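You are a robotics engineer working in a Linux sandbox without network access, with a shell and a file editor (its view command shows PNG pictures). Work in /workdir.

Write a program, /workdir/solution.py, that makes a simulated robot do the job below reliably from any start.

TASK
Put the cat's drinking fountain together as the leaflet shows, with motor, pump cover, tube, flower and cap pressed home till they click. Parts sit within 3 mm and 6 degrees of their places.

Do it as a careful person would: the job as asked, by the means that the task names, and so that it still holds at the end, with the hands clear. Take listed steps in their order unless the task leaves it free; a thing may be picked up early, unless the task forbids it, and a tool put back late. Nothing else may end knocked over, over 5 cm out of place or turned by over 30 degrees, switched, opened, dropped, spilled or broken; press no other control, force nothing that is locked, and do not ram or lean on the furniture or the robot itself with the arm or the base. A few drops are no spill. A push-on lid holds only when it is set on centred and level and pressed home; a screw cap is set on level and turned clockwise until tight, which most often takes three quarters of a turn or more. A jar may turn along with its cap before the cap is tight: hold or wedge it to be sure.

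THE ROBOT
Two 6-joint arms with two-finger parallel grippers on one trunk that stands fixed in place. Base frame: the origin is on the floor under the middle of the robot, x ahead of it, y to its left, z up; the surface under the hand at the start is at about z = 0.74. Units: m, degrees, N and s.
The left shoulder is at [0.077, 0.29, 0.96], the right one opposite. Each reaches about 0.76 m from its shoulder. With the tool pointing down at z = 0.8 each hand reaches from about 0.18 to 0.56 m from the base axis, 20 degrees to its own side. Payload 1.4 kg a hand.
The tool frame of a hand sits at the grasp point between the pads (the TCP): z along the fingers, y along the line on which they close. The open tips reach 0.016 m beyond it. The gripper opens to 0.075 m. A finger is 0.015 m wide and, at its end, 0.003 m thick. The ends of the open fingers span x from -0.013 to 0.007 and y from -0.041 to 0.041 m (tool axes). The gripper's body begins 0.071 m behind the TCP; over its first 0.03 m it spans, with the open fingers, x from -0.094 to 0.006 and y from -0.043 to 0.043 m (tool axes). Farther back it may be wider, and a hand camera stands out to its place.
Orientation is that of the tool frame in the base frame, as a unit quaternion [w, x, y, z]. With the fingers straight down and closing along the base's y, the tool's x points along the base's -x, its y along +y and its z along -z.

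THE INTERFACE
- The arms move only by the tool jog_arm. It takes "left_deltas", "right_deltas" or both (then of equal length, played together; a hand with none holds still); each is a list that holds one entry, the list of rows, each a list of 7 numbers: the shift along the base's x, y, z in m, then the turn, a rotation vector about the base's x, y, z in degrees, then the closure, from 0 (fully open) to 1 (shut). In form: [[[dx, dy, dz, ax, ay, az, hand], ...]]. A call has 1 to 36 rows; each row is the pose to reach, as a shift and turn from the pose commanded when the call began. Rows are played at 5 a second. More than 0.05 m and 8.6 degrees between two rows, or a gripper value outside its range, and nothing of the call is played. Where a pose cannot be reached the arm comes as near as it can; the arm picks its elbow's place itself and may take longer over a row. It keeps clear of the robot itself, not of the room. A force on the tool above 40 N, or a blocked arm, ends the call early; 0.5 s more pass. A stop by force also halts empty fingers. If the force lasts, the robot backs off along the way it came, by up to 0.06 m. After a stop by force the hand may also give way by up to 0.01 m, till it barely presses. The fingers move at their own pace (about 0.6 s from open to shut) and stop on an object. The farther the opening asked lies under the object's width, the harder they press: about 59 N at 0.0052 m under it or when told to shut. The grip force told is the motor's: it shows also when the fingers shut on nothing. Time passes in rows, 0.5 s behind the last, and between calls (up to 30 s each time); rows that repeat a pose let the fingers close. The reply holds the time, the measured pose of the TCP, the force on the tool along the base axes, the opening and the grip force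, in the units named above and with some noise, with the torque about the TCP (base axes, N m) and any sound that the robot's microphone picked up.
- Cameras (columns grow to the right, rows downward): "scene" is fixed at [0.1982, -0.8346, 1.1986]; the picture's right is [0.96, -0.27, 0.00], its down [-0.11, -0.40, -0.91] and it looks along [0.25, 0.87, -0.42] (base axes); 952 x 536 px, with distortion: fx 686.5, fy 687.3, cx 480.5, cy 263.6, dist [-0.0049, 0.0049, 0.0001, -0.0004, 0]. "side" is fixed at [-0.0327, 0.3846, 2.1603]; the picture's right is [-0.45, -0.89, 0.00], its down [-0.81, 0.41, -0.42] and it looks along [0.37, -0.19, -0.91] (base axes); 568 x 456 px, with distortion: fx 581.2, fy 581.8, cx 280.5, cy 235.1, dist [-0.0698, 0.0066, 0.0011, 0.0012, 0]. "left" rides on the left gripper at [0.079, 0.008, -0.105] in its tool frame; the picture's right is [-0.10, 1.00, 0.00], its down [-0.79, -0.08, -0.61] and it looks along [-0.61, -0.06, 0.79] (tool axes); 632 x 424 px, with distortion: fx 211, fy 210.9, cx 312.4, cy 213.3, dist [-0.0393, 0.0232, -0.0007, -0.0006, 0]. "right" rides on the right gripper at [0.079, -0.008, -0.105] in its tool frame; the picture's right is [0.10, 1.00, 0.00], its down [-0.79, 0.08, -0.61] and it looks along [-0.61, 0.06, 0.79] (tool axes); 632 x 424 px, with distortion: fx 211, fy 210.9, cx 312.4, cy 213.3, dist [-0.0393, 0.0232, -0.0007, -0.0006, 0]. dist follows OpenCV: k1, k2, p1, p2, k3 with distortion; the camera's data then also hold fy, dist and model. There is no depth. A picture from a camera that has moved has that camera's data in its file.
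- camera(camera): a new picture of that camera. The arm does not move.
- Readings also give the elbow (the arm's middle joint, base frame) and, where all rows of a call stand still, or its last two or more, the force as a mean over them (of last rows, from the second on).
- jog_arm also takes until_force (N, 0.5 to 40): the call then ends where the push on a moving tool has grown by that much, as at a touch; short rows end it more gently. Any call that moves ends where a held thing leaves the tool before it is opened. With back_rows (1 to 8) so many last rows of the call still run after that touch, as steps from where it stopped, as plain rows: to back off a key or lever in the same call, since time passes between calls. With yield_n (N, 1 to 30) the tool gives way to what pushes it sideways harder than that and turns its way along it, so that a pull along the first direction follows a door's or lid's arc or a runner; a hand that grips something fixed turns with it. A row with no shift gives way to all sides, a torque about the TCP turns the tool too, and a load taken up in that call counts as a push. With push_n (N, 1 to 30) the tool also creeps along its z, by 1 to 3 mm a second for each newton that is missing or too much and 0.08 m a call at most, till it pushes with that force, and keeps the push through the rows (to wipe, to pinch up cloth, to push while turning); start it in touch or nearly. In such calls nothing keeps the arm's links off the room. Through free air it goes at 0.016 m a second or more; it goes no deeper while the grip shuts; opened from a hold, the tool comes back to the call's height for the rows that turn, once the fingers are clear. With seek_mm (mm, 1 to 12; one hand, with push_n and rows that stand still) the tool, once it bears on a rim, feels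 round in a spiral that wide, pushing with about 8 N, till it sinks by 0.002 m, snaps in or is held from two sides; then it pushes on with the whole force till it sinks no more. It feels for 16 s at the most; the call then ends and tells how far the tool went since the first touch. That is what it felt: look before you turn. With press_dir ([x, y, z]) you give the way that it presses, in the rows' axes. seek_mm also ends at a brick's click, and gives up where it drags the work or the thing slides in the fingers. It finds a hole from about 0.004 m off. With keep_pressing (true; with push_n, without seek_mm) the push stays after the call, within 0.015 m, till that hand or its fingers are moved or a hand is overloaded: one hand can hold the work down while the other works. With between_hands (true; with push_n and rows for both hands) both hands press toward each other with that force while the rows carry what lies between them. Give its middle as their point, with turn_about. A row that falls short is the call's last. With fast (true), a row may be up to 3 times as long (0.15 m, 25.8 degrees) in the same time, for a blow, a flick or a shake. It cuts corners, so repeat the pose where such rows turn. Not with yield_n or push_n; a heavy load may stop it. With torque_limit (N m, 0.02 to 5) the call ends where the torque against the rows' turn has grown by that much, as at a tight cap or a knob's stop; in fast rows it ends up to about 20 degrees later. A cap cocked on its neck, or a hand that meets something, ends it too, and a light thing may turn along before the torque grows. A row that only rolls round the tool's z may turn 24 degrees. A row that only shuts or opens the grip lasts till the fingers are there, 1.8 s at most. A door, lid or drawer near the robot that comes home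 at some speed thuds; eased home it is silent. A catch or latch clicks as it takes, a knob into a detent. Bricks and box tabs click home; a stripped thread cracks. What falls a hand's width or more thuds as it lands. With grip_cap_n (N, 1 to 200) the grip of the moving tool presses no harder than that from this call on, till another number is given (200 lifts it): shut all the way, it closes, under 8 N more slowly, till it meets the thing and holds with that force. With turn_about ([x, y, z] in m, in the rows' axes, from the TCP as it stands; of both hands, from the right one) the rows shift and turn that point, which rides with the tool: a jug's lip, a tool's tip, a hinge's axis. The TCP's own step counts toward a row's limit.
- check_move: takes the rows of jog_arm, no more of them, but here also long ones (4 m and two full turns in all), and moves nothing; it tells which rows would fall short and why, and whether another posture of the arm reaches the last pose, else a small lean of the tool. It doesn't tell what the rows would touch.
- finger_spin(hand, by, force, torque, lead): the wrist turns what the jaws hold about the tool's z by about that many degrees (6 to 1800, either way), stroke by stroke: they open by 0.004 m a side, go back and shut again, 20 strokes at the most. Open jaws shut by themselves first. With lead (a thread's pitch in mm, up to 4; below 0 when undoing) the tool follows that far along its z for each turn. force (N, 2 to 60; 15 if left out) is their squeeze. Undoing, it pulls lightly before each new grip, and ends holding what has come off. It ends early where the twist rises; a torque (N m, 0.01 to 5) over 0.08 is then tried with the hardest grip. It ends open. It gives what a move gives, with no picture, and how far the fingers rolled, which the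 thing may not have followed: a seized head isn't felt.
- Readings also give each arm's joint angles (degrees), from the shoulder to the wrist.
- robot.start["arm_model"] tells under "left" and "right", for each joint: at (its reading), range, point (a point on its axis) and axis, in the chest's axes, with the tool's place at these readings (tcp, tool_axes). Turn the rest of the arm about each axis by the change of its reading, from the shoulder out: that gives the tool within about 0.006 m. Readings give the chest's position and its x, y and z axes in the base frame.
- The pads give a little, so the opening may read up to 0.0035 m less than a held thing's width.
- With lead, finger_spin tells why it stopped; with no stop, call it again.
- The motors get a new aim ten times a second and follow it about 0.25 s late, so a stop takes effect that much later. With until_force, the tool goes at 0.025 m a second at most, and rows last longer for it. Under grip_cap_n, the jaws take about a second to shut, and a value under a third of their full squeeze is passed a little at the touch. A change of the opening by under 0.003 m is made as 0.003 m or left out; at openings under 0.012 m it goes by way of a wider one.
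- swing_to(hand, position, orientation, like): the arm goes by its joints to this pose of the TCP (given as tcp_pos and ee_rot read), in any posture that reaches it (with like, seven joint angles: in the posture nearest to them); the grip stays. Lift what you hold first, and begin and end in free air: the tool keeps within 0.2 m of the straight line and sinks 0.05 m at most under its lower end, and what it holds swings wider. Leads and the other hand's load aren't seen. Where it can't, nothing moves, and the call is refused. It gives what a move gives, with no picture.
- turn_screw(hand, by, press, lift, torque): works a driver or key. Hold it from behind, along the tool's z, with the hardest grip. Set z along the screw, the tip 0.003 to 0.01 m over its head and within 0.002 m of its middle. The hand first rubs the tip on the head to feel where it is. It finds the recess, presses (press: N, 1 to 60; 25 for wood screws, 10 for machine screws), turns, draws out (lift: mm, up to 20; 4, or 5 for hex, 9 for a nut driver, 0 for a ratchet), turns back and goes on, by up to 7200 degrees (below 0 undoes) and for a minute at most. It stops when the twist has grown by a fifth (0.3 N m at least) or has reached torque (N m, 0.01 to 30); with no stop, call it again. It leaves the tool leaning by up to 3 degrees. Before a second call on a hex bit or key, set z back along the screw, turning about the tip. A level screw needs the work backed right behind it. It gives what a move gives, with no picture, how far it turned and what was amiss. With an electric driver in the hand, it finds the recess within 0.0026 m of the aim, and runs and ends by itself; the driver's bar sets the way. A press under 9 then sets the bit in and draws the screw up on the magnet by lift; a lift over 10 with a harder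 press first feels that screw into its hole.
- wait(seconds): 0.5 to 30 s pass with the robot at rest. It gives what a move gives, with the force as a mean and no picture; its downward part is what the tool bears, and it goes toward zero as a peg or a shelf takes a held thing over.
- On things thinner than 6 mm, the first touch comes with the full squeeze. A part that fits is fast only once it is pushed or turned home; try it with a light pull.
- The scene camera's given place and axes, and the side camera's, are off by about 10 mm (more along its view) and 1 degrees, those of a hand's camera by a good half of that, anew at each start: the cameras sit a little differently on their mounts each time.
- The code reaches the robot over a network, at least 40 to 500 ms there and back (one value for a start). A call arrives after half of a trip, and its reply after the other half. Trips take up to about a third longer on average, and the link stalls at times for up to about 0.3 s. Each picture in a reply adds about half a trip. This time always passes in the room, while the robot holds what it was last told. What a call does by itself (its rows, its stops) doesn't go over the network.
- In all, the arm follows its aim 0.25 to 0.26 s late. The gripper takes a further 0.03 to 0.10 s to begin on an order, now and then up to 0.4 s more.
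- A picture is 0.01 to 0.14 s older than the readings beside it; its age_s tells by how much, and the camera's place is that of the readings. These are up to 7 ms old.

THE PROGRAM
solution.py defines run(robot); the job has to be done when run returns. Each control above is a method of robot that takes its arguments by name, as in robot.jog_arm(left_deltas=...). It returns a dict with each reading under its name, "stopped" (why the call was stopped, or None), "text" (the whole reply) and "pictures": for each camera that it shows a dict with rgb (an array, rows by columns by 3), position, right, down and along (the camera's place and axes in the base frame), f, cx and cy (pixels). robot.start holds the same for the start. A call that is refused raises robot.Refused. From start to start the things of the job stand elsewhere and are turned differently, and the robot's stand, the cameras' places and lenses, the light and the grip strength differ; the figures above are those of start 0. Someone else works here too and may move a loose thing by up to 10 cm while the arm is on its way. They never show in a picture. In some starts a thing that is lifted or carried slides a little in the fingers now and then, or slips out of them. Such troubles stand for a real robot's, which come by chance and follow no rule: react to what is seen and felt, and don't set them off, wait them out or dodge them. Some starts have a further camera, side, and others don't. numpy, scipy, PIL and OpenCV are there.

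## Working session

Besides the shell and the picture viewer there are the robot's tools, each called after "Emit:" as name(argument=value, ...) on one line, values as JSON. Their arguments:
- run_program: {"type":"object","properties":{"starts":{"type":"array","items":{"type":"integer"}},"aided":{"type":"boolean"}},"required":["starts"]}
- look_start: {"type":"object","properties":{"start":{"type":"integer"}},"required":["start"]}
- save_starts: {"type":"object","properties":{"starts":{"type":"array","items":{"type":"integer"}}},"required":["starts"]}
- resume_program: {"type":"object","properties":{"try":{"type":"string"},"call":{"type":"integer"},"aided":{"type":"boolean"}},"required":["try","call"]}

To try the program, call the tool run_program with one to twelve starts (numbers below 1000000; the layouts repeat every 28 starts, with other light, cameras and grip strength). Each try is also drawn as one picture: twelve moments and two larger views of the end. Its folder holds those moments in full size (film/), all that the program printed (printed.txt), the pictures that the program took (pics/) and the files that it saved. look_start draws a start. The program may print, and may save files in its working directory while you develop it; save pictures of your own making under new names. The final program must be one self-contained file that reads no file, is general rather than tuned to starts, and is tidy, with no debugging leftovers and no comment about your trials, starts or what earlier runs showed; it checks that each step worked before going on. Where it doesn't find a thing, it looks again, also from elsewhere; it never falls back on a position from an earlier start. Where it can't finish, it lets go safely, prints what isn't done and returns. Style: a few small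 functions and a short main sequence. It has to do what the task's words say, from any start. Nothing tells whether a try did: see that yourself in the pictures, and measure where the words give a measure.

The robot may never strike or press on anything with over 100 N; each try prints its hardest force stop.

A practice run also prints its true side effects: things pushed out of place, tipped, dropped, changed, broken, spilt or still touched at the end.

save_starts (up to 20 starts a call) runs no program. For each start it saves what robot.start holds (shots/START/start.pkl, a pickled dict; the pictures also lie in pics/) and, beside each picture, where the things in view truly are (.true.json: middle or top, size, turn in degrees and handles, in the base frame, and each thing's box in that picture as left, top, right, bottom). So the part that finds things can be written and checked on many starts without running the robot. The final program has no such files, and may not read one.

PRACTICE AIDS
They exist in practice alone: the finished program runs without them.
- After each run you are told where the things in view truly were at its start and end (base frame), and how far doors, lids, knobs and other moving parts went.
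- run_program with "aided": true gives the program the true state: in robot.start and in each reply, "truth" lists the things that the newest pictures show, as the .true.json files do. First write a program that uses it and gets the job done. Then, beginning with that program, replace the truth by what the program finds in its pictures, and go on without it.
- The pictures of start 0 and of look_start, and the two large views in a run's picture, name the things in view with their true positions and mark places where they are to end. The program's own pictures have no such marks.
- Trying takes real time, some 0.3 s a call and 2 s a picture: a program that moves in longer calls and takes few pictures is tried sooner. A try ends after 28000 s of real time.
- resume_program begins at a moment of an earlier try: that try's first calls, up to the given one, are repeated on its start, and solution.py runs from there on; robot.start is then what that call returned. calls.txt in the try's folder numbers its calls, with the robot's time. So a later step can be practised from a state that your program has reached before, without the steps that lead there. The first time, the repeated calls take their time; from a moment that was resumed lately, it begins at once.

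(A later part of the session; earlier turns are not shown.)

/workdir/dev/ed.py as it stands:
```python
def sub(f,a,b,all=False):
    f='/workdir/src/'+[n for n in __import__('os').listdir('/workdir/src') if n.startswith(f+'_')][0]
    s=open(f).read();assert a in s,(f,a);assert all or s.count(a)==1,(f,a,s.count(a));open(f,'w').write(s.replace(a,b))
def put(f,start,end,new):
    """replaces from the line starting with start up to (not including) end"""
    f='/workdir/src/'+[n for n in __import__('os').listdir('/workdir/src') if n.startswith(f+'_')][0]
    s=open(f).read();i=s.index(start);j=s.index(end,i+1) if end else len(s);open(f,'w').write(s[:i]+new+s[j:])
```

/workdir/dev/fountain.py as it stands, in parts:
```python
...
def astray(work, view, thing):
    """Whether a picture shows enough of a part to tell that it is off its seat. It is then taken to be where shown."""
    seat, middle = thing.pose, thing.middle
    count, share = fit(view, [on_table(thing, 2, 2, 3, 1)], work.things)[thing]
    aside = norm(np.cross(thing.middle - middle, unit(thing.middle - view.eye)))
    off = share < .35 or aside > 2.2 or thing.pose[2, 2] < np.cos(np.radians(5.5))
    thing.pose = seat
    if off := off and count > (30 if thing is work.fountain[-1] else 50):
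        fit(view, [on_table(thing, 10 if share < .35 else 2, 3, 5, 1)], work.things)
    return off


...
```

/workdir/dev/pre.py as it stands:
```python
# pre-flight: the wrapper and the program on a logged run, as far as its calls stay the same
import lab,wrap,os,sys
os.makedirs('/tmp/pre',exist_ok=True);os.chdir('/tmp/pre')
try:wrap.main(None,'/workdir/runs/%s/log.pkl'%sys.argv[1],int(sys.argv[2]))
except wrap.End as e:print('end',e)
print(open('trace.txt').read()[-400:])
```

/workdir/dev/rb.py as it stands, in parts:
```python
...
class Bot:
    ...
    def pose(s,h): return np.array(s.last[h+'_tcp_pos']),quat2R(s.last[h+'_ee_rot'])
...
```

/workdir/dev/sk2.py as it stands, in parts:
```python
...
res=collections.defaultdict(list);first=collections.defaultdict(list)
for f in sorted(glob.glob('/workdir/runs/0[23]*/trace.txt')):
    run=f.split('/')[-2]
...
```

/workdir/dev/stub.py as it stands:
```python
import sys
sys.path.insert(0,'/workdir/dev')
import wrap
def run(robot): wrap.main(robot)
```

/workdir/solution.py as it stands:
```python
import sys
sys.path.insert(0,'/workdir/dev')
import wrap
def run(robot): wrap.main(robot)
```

```bash
cd /workdir/dev; echo 154; ./q 041_start154 836 852 150; echo 158; ./q 041_start158 58 74 150; echo 165; ./q 041_start165 800 826 150
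```

```text
154
#836 r travel [399. -195.5 812.7] L[-0.1 0.1 -0.6] F 0.4 w 37.6 
#837 r set_fingers [399. -195.5 812.8] L[0. 0. -0.1] F 0.2 w 26.7 
#838 @r [0.7 3.4 2.2 0.2 -0.1 0.] basi 590/48
#839 r steer [399.2 -196.3 802.] L[-0.4 0. 0.2] F 0.1 w 26.7 
#840 @r [0. 1.3 0.2 -0.1 -0. -0.] basi 535/54
#841 r steer [400.2 -196.6 778.3] L[-1.3 0.3 -0.8] F 1.1 w 26.7 
#842 @r [-1.4 -1.6 3.9 -0.4 0.7 0.] basi 371/51
#843 r steer [400.7 -197.2 778.6] L[-1.1 1.1 -2.1] F 7.9 w 26.7 
#844 @r [-0.7 -0.7 0.9 -0.3 0.4 -0.] basi 362/48 flow 60/59
#845 r steer [400.8 -196.9 778.7] L[0.1 1.8 -3.3] F 14.4 w 26.7 
#845 TROUBLE Blocked the right hand met something
#845 SEARCH 
#845 NEXT_MOVE flower[406.6 -194.8 753.7] None
#845 plan right lean 25 r 358 joints [21. 25. 127. 4. 103. 32.] to [0. 0. 117.6] True
#845 PICK right flower[406.6 -194.8 753.7] [-4.5 1.2 37.]
#846 r travel [402.9 -191.8 809.3] L[-0.7 -0.2 -0.6] F -0.1 w 26.7 
#847 r set_fingers [403. -191.7 809.4] L[-0.1 -0.1 -0.1] F 0.4 w 26.7 
#848 @r [-0.1 -0.6 -2.1 0.2 0. 0.1] basi 63/76
#849 r steer [401.4 -194.9 803.] L[-0.1 0.3 -0.6] F 0.7 w 26.7 
#850 @r [-0.2 0.9 -0.4 0.2 0.1 0.1] basi 54/77
#851 r steer [400.2 -194.7 777.5] L[0.5 0.3 -0.6] F 2.8 w 26.7 
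#852 @r [0.1 -1.3 0.4 0.2 -0.1 -0.] basi 31/98
158
#58 l steer [380.9 -37.5 790.8] L[-0. -0.5 -2.4] F 0.6 w 58.1 
#59 @l [-0.4 -0.3 0.1 0.4 -0.3 -0.] basi 290/92
#60 l steer [381.2 -36.7 764.9] L[-0.2 -2.2 -3.8] F 0.6 w 58.1 
#61 l steer [379.6 -38.1 763.3] L[1.2 -2.5 -3.6] F 2.8 w 57.7 
#62 l steer [380.7 -36.7 763.8] L[1.6 -4.3 -3.7] F 3.7 w 57.7 
#63 l steer [380.3 -37.8 763.] L[2.3 -4.9 -3.2] F 4.7 w 57.7 
#64 @l [0.5 1.1 0.5 0.4 -0.2 0.1] basi 186/85
#65 l steer [380. -37.5 763.7] L[3. -6.1 -3.3] F 3.5 w 57.7 
#66 l steer [379.6 -37.8 764.2] L[4. -6.9 -3.9] F 3.3 w 57.7 
#67 l steer [380.5 -37.6 763.7] L[4.2 -8. -4.] F 3.8 w 57.7 
#68 l relax [380.6 -35.1 760.3] L[-0.2 -2.4 -0.6] F 0.0 w 57.7 
#68 TROUBLE Blocked the left hand met something
#68 SEARCH 
#68 CLEAR basin[524. -88.3 774.4] [-120. 20. 0.] 14
#68 NEXT_MOVE filter[380.9 -39.5 748.5] 
#68 plan right lean 5 r 412 joints [43. 45. 91. 34. 89. -32.] to [484. -360. 740.] False
#68 PICK right filter[380.9 -39.5 748.5] [-0.2 -0.9 23.5]
#70 l travel [304.3 413.9 969.9] L[0.2 -2.2 -0.5] F 0.1 w 58.1 
#71 r travel [381.4 -40. 844.4] L[-0.8 -0.5 0.2] F 0.1 w 55.9 
#72 r set_fingers [380.9 -40. 844.2] L[0.5 0. 0.3] F 0.1 w 58.8 
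#73 @r [3.2 -6. -0.7 -0.6 0.3 -0.] basi 457/82
#74 r steer [381.1 -41.2 789.7] L[-0.5 0.8 -0.7] F 0.6 w 58.8 
165
#800 @r [-1.3 0.4 0.2 0.2 0. 0.4] basi 99/84
#801 r steer [426.4 -342.9 777.9] L[-0.6 1.3 0.] F 5.0 w 26.8 
#802 r steer [426.7 -341. 777.7] L[-1.5 1.4 -0.4] F 7.2 w 26.8 
#803 @r [-0.4 -1.2 -0.1 0.3 -0.1 0.1] basi 70/80
#804 r steer [426.3 -341.6 777.2] L[-2.4 2.5 -0.3] F 8.7 w 26.8 
#805 r steer [426.2 -341.3 777.2] L[-3.2 3.3 -0.2] F 8.5 w 26.8 
#806 r steer [426.1 -341.4 777.3] L[-3.9 4.2 -0.2] F 6.7 w 26.8 
#807 r steer [426.1 -341.1 777.3] L[-4.6 4.8 -0.2] F 8.0 w 26.8 
#808 @r [0.1 -0.8 0. 0.2 -0.1 0.] basi 63/78
#809 r steer [425.8 -341.3 777.6] L[-5.3 5.9 -0.4] F 7.0 w 26.8 
#810 r steer [425.5 -340.8 777.6] L[-5.7 6.4 -0.7] F 6.1 w 26.8 
#811 r relax [426.3 -343.5 777.3] L[-0.7 2.8 -0.6] F 7.6 w 26.8 
#811 TROUBLE Blocked the right hand met something
#811 SEARCH 
#811 NEXT_MOVE flower[428. -340.5 753.7] None
#811 plan right lean 15 r 368 joints [-6. 35. 109. 25. 97. 29.] to [0. 0. 117.6] True
#811 PICK right flower[428. -340.5 753.7] [-2. 2. 37.]
#812 r travel [424.6 -336.8 809.2] L[0.3 0.7 2.2] F -0.2 w 26.8 
#813 r set_fingers [424.6 -336.8 809.2] L[0. 0. 0.] F -0.3 w 26.8 
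#814 @r [0.3 1.2 -1.4 0.1 0. 0.] 
#815 r steer [425.8 -338.4 803.3] L[-0.1 -0.4 -1.] F 0.6 w 26.8 
#816 @r [0.2 0.1 0. 0. -0. 0.] 
#817 r steer [425.9 -338.9 777.3] L[-0.4 -0.2 -1.] F 0.9 w 26.8 
#818 @r [0. -0. 0.1 -0. -0. -0.] 
#819 r set_fingers [426.7 -339.4 777.5] L[-1.2 0.2 -1.1] F 0.3 w 10.0 
#820 r pick [425.6 -339.6 795.2] L[-0.1 0.4 1.2] F -0.8 w 10.0 e[13.6 5. -0.6] f18.1/17 t0.1/0
#821 @r [-0.1 0.2 -0.4 -0. 0. 0.] h0.93 e[13.7 4.7 -0.1] f17.5/17 t0.1/0 
#821 INSERT right [0. 0. 117.6]
#821 ENTER right [0. 0. 117.6]
#822 r travel [440.2 -50.8 929.1] L[0.3 0.3 -0.4] F -0.3 w 10.0 e[11.9 2.3 -0.4] f151.9/151 t0.6/1
#823 follow basin [442.2 -49. 774.8] -> [442.2 -49. 774.8] False true off [-8.2 -1. 0.2]
#823 @r [0. 0. -0. 0. 0. -0.] h0.92 e[11.9 2.4 -0.4] f151.9/151 t0.5/1 
#824 r steer [440.7 -51.4 919.] L[-0.2 0.5 0.4] F 0.2 w 10.0 e[12.4 3.1 -0.2] f141.7/141 t0.3/1
#825 follow basin [442.2 -49. 774.8] -> [442.2 -49. 774.8] False true off [-8.2 -1. 0.2]
#825 @r [0. 0. -0. 0. 0. -0.] h0.89 e[12.4 3.1 -0.2] f141.6/141 t0.3/1 
#825 LOSE basin [442.2 -49. 774.8] true off [-8.2 -1. 0.2]
#825 TROUBLE Trouble the basin is not where it was
#825 LET_GO right
#826 r let_go [440.7 -51.4 918.9] L[-0.2 0.5 0.5] F 0.2 w 10.0 e[12.4 3.1 -1.1] f141.5/141 t0.3/1
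```

```bash
cd /workdir; cat src/e_arm.py
```

```text
# ---------------------------------------------------------------- the arms

UPPER_ARM, FOREARM, ELBOW_BEND, WRIST, HAND = 264.0, 252.2, 13.77, 74.0, (44.0, 0.0, 166.3)
JOINT_RANGES = np.array([(-145, 170), (-85, 115), (ELBOW_BEND + 13, 172), (-85, 85), (5, 175), (-115, 115)])
WIDEST = 75.0
PAD, TIP = 11.0, 16.0       # how far beyond the TCP the fingers take a part, and where they end
WRIST_GIVE = 5.7            # degrees for each newton metre
# How far an arm's readings may be off: each joint's (degrees), then the place of its base (mm).
ARM_DOUBT = np.array([.5, .6, 1.5, 2, 1.5, 2.5, 12, 4, 5])


def pose_in(reply, hand):
    pose = shift(*1000 * np.array(reply[hand + '_tcp_pos']))
    pose[:3, :3] = Rotation.from_quat(np.roll(reply[hand + '_ee_rot'], -1)).as_matrix()
    return pose


class Arm:
    """One arm. Its poses are true ones: what the pictures show of its readings' error is allowed for."""

    def __init__(self, robot, hand):
        self.robot, self.hand, self.side = robot, hand, 1 if hand == 'left' else -1
        self.base = np.array([60.0, 300 * self.side, 960])
        self.reply, self.opening, self.post = robot.start, WIDEST, None
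        self.error, self.error_spread = np.zeros(9), np.diag(ARM_DOUBT ** 2)
        self.upward = self.reading[2, :3]   # which way was up, in the tool's axes, when a picture last placed it
        self.mount, self.mount_share = None, -1
        self.lag = np.zeros(3)              # how far the tool has fallen behind its commands since it last moved freely
        self.bracing = np.zeros(6)          # how far the joints are told to go on, against a push
        self.clicks = 0                     # how many parts were heard to click home, less those that popped out again
        self.held = self.grip = None        # the thing in its fingers, and that thing's pose in the tool's frame

    def joints(self, poses):
        wrist = apply(poses, -np.array([HAND]))[..., 0, :] - self.base
        swing = angle_of(wrist[..., 1], wrist[..., 0])
        rest = turn('z', -swing) @ poses
        pitch = angle_of(rest[..., 0, 2], rest[..., 2, 2]) % 360
        rest = turn('y', -pitch) @ rest
        out = norm(wrist[..., :2], axis=-1) - 20 - WRIST * np.sin(np.radians(pitch))
        up = wrist[..., 2] - WRIST * np.cos(np.radians(pitch))
        stretch = (out ** 2 + up ** 2 - UPPER_ARM ** 2 - FOREARM ** 2) / (2 * UPPER_ARM * FOREARM)
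        bend = np.arccos(np.clip(stretch, -1, 1))
        shoulder = angle_of(out, up) - angle_of(FOREARM * np.sin(bend), UPPER_ARM + FOREARM * np.cos(bend))
        elbow = np.degrees(bend) + ELBOW_BEND
        return np.stack([-self.side * swing, shoulder, elbow, pitch - shoulder - elbow,
                         90 - self.side * angle_of(-rest[..., 1, 2], rest[..., 2, 2]),
                         -self.side * angle_of(-rest[..., 0, 1], rest[..., 0, 0])], -1)

    def tool_at(self, joints):
        swing, shoulder, elbow, pitch, sway, roll = np.moveaxis(joints, -1, 0)
        return (shift(*self.base) @ turn('z', -self.side * swing) @ shift(x=20) @ turn('y', shoulder)
                @ shift(z=UPPER_ARM) @ turn('y', elbow - ELBOW_BEND) @ shift(z=FOREARM)
                @ turn('y', pitch + ELBOW_BEND) @ shift(z=WRIST)
                @ turn('x', self.side * (90 - sway)) @ turn('z', -self.side * roll) @ shift(*HAND))

    def truly(self, reading, error=None):
        return self.pose_for(self.joints(reading), error)

    def pose_for(self, joints, error=None):
        """The tool's true pose at these joint readings."""
        error = self.error if error is None else error
        return shifted(self.tool_at(joints + error[:6]), error[6:])

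    def joints_for(self, poses):
        """The joint readings at which the tool truly has these poses."""
        return self.joints(shifted(poses, -self.error[6:])) - self.error[:6]

    def elbow(self, poses):
        """The least that the elbow may be bent by: when it is nearly straight, the readings go far wrong."""
        read, ideal = self.joints_for(poses)[..., 2], self.joints(poses)[..., 2]
        return np.minimum(read, ideal) - .3 * abs(read - ideal)

    def leeway(self, poses):
        """How many degrees the joints stay from their limits."""
        joints = self.joints_for(poses)
        joints[..., 2] = self.elbow(poses)
        return np.minimum(joints - JOINT_RANGES[:, 0], JOINT_RANGES[:, 1] - joints).min(-1)

    def distance(self, points):
        return norm((points - self.base - self.error[6:])[..., :2], axis=-1)

    def heading(self, point):
        return angle_of(point[1] - self.base[1], point[0] - self.base[0])

    def within_reach(self, poses):
        """The poses, drawn in where they are too far out, and with no joint past its end."""
        inward = unit((self.base - poses[..., :3, 3]) * [1, 1, 0])
        options = np.array([shifted(poses, by * inward) for by in range(0, 120, 3)])
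        first = (self.elbow(options) > JOINT_RANGES[2, 0]).argmax(0)
        return self.pose_for(np.clip(self.joints_for(shifted(poses, 3 * first[..., None] * inward)), *JOINT_RANGES.T))

    def error_effect(self, reading):
        """How each of the nine errors shifts and turns the tool."""
        tool = self.truly(reading)
        steps = [step_between(tool, self.truly(reading, self.error + .01 * way)) for way in np.eye(9)]
        return np.transpose(steps) / .01

    def doubt(self, reading):
        """How far the tool may be from where it is taken to be, along and about its own axes."""
        effect = np.kron(np.eye(2), reading[:3, :3].T) @ self.error_effect(reading)
        tipped = max(np.degrees(norm(reading[2, :3] - self.upward)) - 20, 0)
        play = np.repeat([1.3 + .06 * tipped, .2 + .016 * tipped], 3)
        return np.sqrt(np.diag(effect @ self.error_spread @ effect.T)) + play

    def learn(self, reading, seen):
        """Takes in that a picture showed the tool at one pose while it read another."""
        effect, self.upward = self.error_effect(reading), reading[2, :3]
        self.error_spread += np.diag([.03] * 3 + [.08] * 3 + [.7] * 3) ** 2
        noise = np.diag([1, 1, 1, .3, .3, .3]) ** 2
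        gain = self.error_spread @ effect.T @ inv(effect @ self.error_spread @ effect.T + noise)
        self.error = self.error + gain @ step_between(self.truly(reading), seen)
        self.error[6:] += step_between(self.truly(reading), seen)[:3]
        self.error_spread -= gain @ effect @ self.error_spread

    @property
    def reading(self):
        return pose_in(self.reply, self.hand)

    @property
    def tool(self):
        return self.truly(self.reading)

    @property
    def width(self):
        return 1000 * self.reply[self.hand + '_width']

    @property
    def push(self):
        """With how many newtons the tool presses down."""
        return self.reply.get(self.hand + '_mean force', self.reply[self.hand + '_ft_force'])[2]

    @property
    def holds(self):
        return self.held is not None and self.width > 3

    def listen(self, reply):
        heard = ' '.join(re.findall('heard:.*', reply['text']))
        self.clicks += len(re.findall('snap|click', heard)) - heard.count('pop')
        return reply

    def view(self):
        picture = self.listen(self.robot.camera(camera=self.hand))['pictures'][self.hand]
        if self.mount_share < .9 and self.opening == WIDEST:
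            mount, share = true_mount(picture, self.reading, self.width)
            if share > self.mount_share:
                self.mount, self.mount_share = mount, share
        view = View(picture, self.tool, self.mount)
        view.blank_out(self.tool, self.width)
        view.arm, view.reading = self, self.reading
        return view

    def move(self, poses, pace=30.0, rest=2, **options):
        """Moves through the poses with at most pace mm a row, and rests there."""
        rows = [self.reading]
        for pose in poses:
            start, step = rows[-1], step_between(rows[-1], self.tool_at(self.joints_for(pose)))
            count = int(max(norm(step[:3]) / pace, norm(step[3:]) / 7)) + 1
            rows += [stepped(start, step * k / count) for k in range(1, count + 1)]
        rows += rows[-1:] * rest
        for first in range(0, len(rows) - 1, 36):
            steps = [step_between(rows[first], row) / [1000, 1000, 1000, 1, 1, 1] for row in rows[first + 1:first + 37]]
            deltas = [[*step.tolist(), 1 - self.opening / WIDEST] for step in steps]
            try:
                self.reply = self.listen(self.robot.jog_arm(**{self.hand + '_deltas': [deltas]}, **options))
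            except self.robot.Refused as refusal:
                raise Trouble(f'a move of the {self.hand} arm was refused') from refusal
            if self.reply['stopped'] or 'meet the other arm' in self.reply['text']:
                self.lag, self.bracing = np.zeros(3), np.zeros(6)
                raise Trouble(f'the {self.hand} arm was stopped')
        self.lag = self.lag + (rows[-1] - self.reading)[:3, 3]

    def nudge(self, step, pace=10.0):
        self.move([stepped(self.tool, np.r_[step, 0, 0, 0][:6])], pace)

    def bear(self, down, push):
        """Goes down by a step, with the soft wrist braced against a push: it would give way, and shove sideways."""
        joints, before = self.joints_for(self.tool), self.bracing
        levers = np.degrees(((self.pose_for(joints + np.eye(6)) - self.tool) @ shift(z=TIP))[:, 2, 3]) / 1000
        self.bracing = -WRIST_GIVE * max(push, 0) * levers * [0, 0, 0, 1, 1, 0]
        self.move([raised(self.pose_for(joints + self.bracing - before), -down)], 3)

    def relax(self):
        """Stops pushing sideways."""
        if norm(self.lag[:2]) > 4:
            self.nudge(-self.lag * [1, 1, 0])

    def rise(self, by):
        self.move([self.within_reach(raised(self.tool, by))], 8)

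    def off(self, pose):
        """How far the tool is from a pose; height and turns count less."""
        return norm(step_between(self.tool, pose) * [1, 1, .4, .4, .4, .4])

    def steer(self, pose, within=1.5):
        """Goes to a pose in free air, and makes up for how far the soft joints fall short."""
        for _ in range(5):
            if self.off(pose) < within:
                return
            self.nudge(step_between(self.tool, pose) * [1, 1, 1, .8, .8, .8])
            if self.push > 14 or norm(self.lag[:2]) > 8:
                self.relax()
                raise Blocked(f'the {self.hand} hand met something')
        if self.off(pose) > within + 3:
            raise Trouble(f'the {self.hand} hand does not get there')

    def set_fingers(self, opening, **options):
        self.opening = float(np.clip(opening, 0, WIDEST))
        self.move([], rest=6, **options)
```

```bash
cd /workdir/runs; grep -H "held thing left\|has slipped" 0[2-4]*/trace.txt | sed -E 's/\/trace.txt//; s/lag \[[^]]*\]//; s/\(left hand\)|\(right hand\)//; s/the commanded.*//; s/the held thing left the tool//' | cut -c1-170; ls -d 0[2-4]*/trace.txt | wc -l
```

```text
026_start55:#301    jog l pick [475.6 -53.9 807.2]  F -1.0 w 0.0 relerr [  0.    1.5 -19.2] foot 19.0/0 tilt 0.3/0 stopped in row 5 : ; 
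027_start44:#724    jog r travel [ 600.5 -413.1  838.5]  F 0.0 w 0.0 relerr [  3.3  53.4 -62.6] foot 62.0/0 tilt 0.7/0 stopped in row 18 : ; 
027_start55:#38    jog l travel [379.2 217.5 861.6]  F 0.1 w 0.0 relerr [  4.    2.5 -88.9] foot 93.6/-8 tilt 0.7/90 stopped in row 13 : ; 
027_start55:#867    jog l travel [425.6 -51.3 838.2]  F -0.3 w 8.8 relerr [ -5.2   1.1 -60.2] foot 59.5/0 tilt 0.4/0 stopped in row 5 : ; 
028_start58:#83    jog l travel [371.1 396.6 845. ]  F -0.4 w 0.0 relerr [ 56.5 -56.2 -58.1] foot 56.8/0 tilt 0.3/72 stopped in row 36 : ; 
028_start58:#283    jog l pick [427.7 286.8 776.9]  F -0.8 w 0.0 relerr [ -2.3  -0.3 -19. ] foot 33.5/-8 tilt 93.9/94 stopped in row 5 : ; 
028_start69:#433    jog l travel [515.1 266.3 876.2]  F -0.3 w 0.0 relerr [  31.2   -4.7 -110.6] foot 110.6/0 tilt 9.6/0 stopped in row 11 : ; 
028_start69:#622    jog r travel [ 391.2 -367.9  819.4]  F 0.6 w 28.8 relerr [-16.3 -48.3 -56.2] foot 55.5/0 tilt 0.3/0 stopped in row 9 : ; 
029_start74:#648    jog r travel [ 625.9 -452.7  841.8]  F -0.4 w 0.7 relerr [ -6.7   3.4 -63.5] foot 63.2/0 tilt 1.0/0 stopped in row 4 : ; 
029_start78:#40    jog r travel [ 413.5 -468.4  820.3]  F -0.1 w 10.2 relerr [-68.6  66.8 -56.8] foot 56.8/0 tilt 0.6/180 stopped in row 28 : ; 
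029_start79:#480    jog l travel [532.9 323.4 878.5]  F -0.5 w 1.6 relerr [  16.6   -3.4 -111.3] foot 111.2/0 tilt 8.4/0 stopped in row 11 : ; 
029_start79:#746    jog r travel [ 437.9 -515.1  832.8]  F -0.5 w 0.0 relerr [ 25.2  18.5 -53.3] foot 55.4/-10 tilt 0.5/160 stopped in row 10 : ; 
034_start62:#661    jog r travel [ 455.  -528.4  838.8]  F -1.0 w 0.0 relerr [  3.7   7.  -61.8] foot 60.9/0 tilt 2.0/0 stopped in row 5 : ; 
038_start133:#323    jog l travel [591.  452.4 828.5]  F -0.6 w 29.9 relerr [ 19.6   3.2 -57.9] foot 57.6/0 tilt 0.7/0 stopped in row 5 : ; 
038_start133:#421    jog l travel [459.9 153.2 861.4]  F -0.4 w 0.0 relerr [ 13.6  59.  -55.2] foot 54.7/0 tilt 1.3/0 stopped in row 13 : ; 
038_start137:#73    jog l pick [412.4  73.9 786.8]  F 0.1 w 0.0 relerr [ -0.4  -3.9 -18.3] foot 18.2/0 tilt 0.0/0 stopped in row 5 : ; 
039_start133:#853    jog r travel [ 549.5 -475.6  840. ]  F -0.5 w 0.0 relerr [ -3.  -11.  -63.5] foot 63.0/0 tilt 0.6/0 stopped in row 3 : ; 
039_start150:#865    jog l travel [515.9 201.9 827.5]  F -0.8 w 12.6 relerr [ 13.9  51.6 -64.5] foot 64.3/0 tilt 3.7/0 stopped in row 19 : ; 
040_start150:#865    jog l travel [515.9 201.9 827.5]  F -0.8 w 12.6 relerr [ 13.9  51.6 -64.5] foot 64.3/0 tilt 3.7/0 stopped in row 19 : ; 
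041_start143:#177    jog l travel [415.4 208.6 824. ]  F -0.7 w 0.0 relerr [ 16.2  39.9 -57.5] foot 57.6/0 tilt 0.6/0 stopped in row 13 : ; 
041_start154:#523    jog l travel [583.1 480.1 826.8]  F 0.2 w 0.0 relerr [ -6.2  -3.8 -59.4] foot 58.9/0 tilt 1.0/0 stopped in row 4 : ; 
111
```

View /workdir/runs/041_start143/film.png

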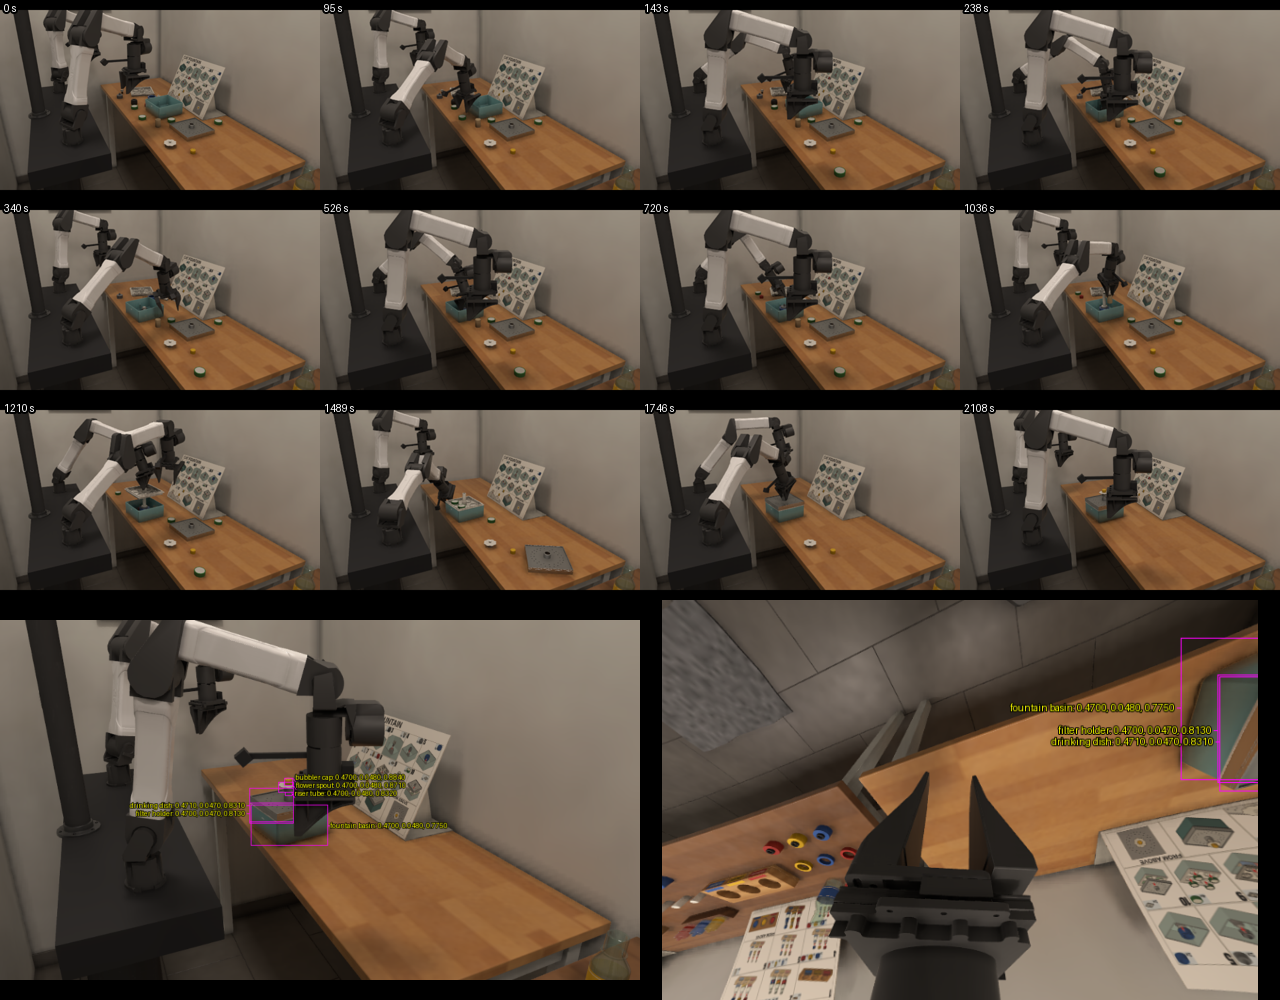

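```bash
cd /workdir/dev; cat lf.py; ls ../runs/041_start143/film; timeout 100 env PYTHONPATH=.:$PYTHONPATH python lf.py 041
```

```text
# first and last film frames with their difference
import sys,glob,cv2,numpy as np
rows=[]
for d in sorted(sum((glob.glob('../runs/%s*'%a) for a in sys.argv[1:]),[])):
    fs=sorted(glob.glob(d+'/film/*'));a,b=cv2.imread(fs[0]),cv2.imread(fs[-1])
    g=lambda x:cv2.GaussianBlur(np.float32(x),(0,0),1)
    diff=np.uint8(np.clip(3*abs(g(a)-g(b)*a.mean()/b.mean()).max(2),0,255))
    im=b.copy();im[...,2]=np.maximum(im[...,2]//2,diff);im[...,:2]//=2;im=np.uint8(np.clip(im*1.3,0,255))
    im=cv2.resize(im[20:380],(426,240),interpolation=cv2.INTER_AREA);cv2.putText(im,d[8:],(4,14),0,.5,(255,255,255));rows.append(im)
rows+=[rows[0]*0]*(-len(rows)%3)
cv2.imwrite('../v/a.png',np.vstack([np.hstack(rows[i:i+3]) for i in range(0,len(rows),3)]))
00_0s.png
01_95s.png
02_143s.png
03_238s.png
04_340s.png
05_526s.png
06_720s.png
07_1036s.png
08_1210s.png
09_1489s.png
10_1746s.png
11_2108s.png
```

View /workdir/v/a.png

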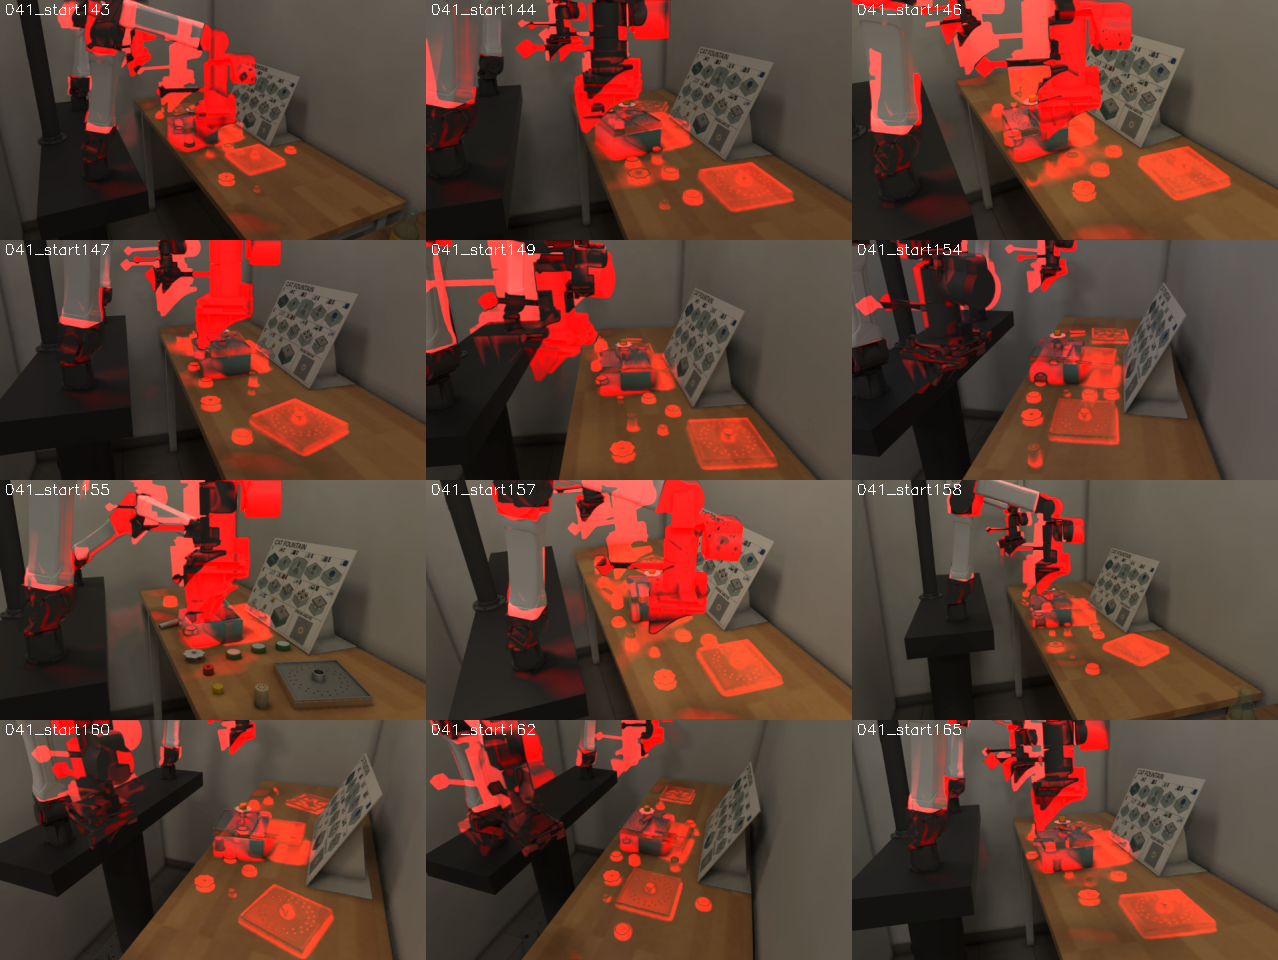

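```bash
cd /workdir/dev; cat > /tmp/e4.py <<'E'
from ed import *
sub('j',"off = share < .35 or aside > 2.2 or thing.pose[2, 2] < np.cos(np.radians(5.5))","off = share < .35 or aside > (3.2 if thing.kind.clicks else 2.2) or thing.pose[2, 2] < np.cos(np.radians(5.5))")
E
PYTHONPATH=.:$PYTHONPATH python /tmp/e4.py; python -c "import lab"; python lint.py | tail -1; timeout 400 env PYTHONPATH=/workdir/dev:$PYTHONPATH python pre.py 041_start144 130 | tail -2; cp stub.py ../solution.py; cd ..; rm -rf src_bak10; cp -r src src_bak10; for d in runs/00* runs/01*; do rm -f $d/log.pkl; done; df -h /workdir | tail -1
```

```text
2104 lines; [0, 0, 0, 0]
#131    jog l steer [495.5 279.9 789.8] lag [-1.9  1.9 -1.1] F 0.5 w 55.6 

/dev/vda        252G   41G   41G  50% /
```

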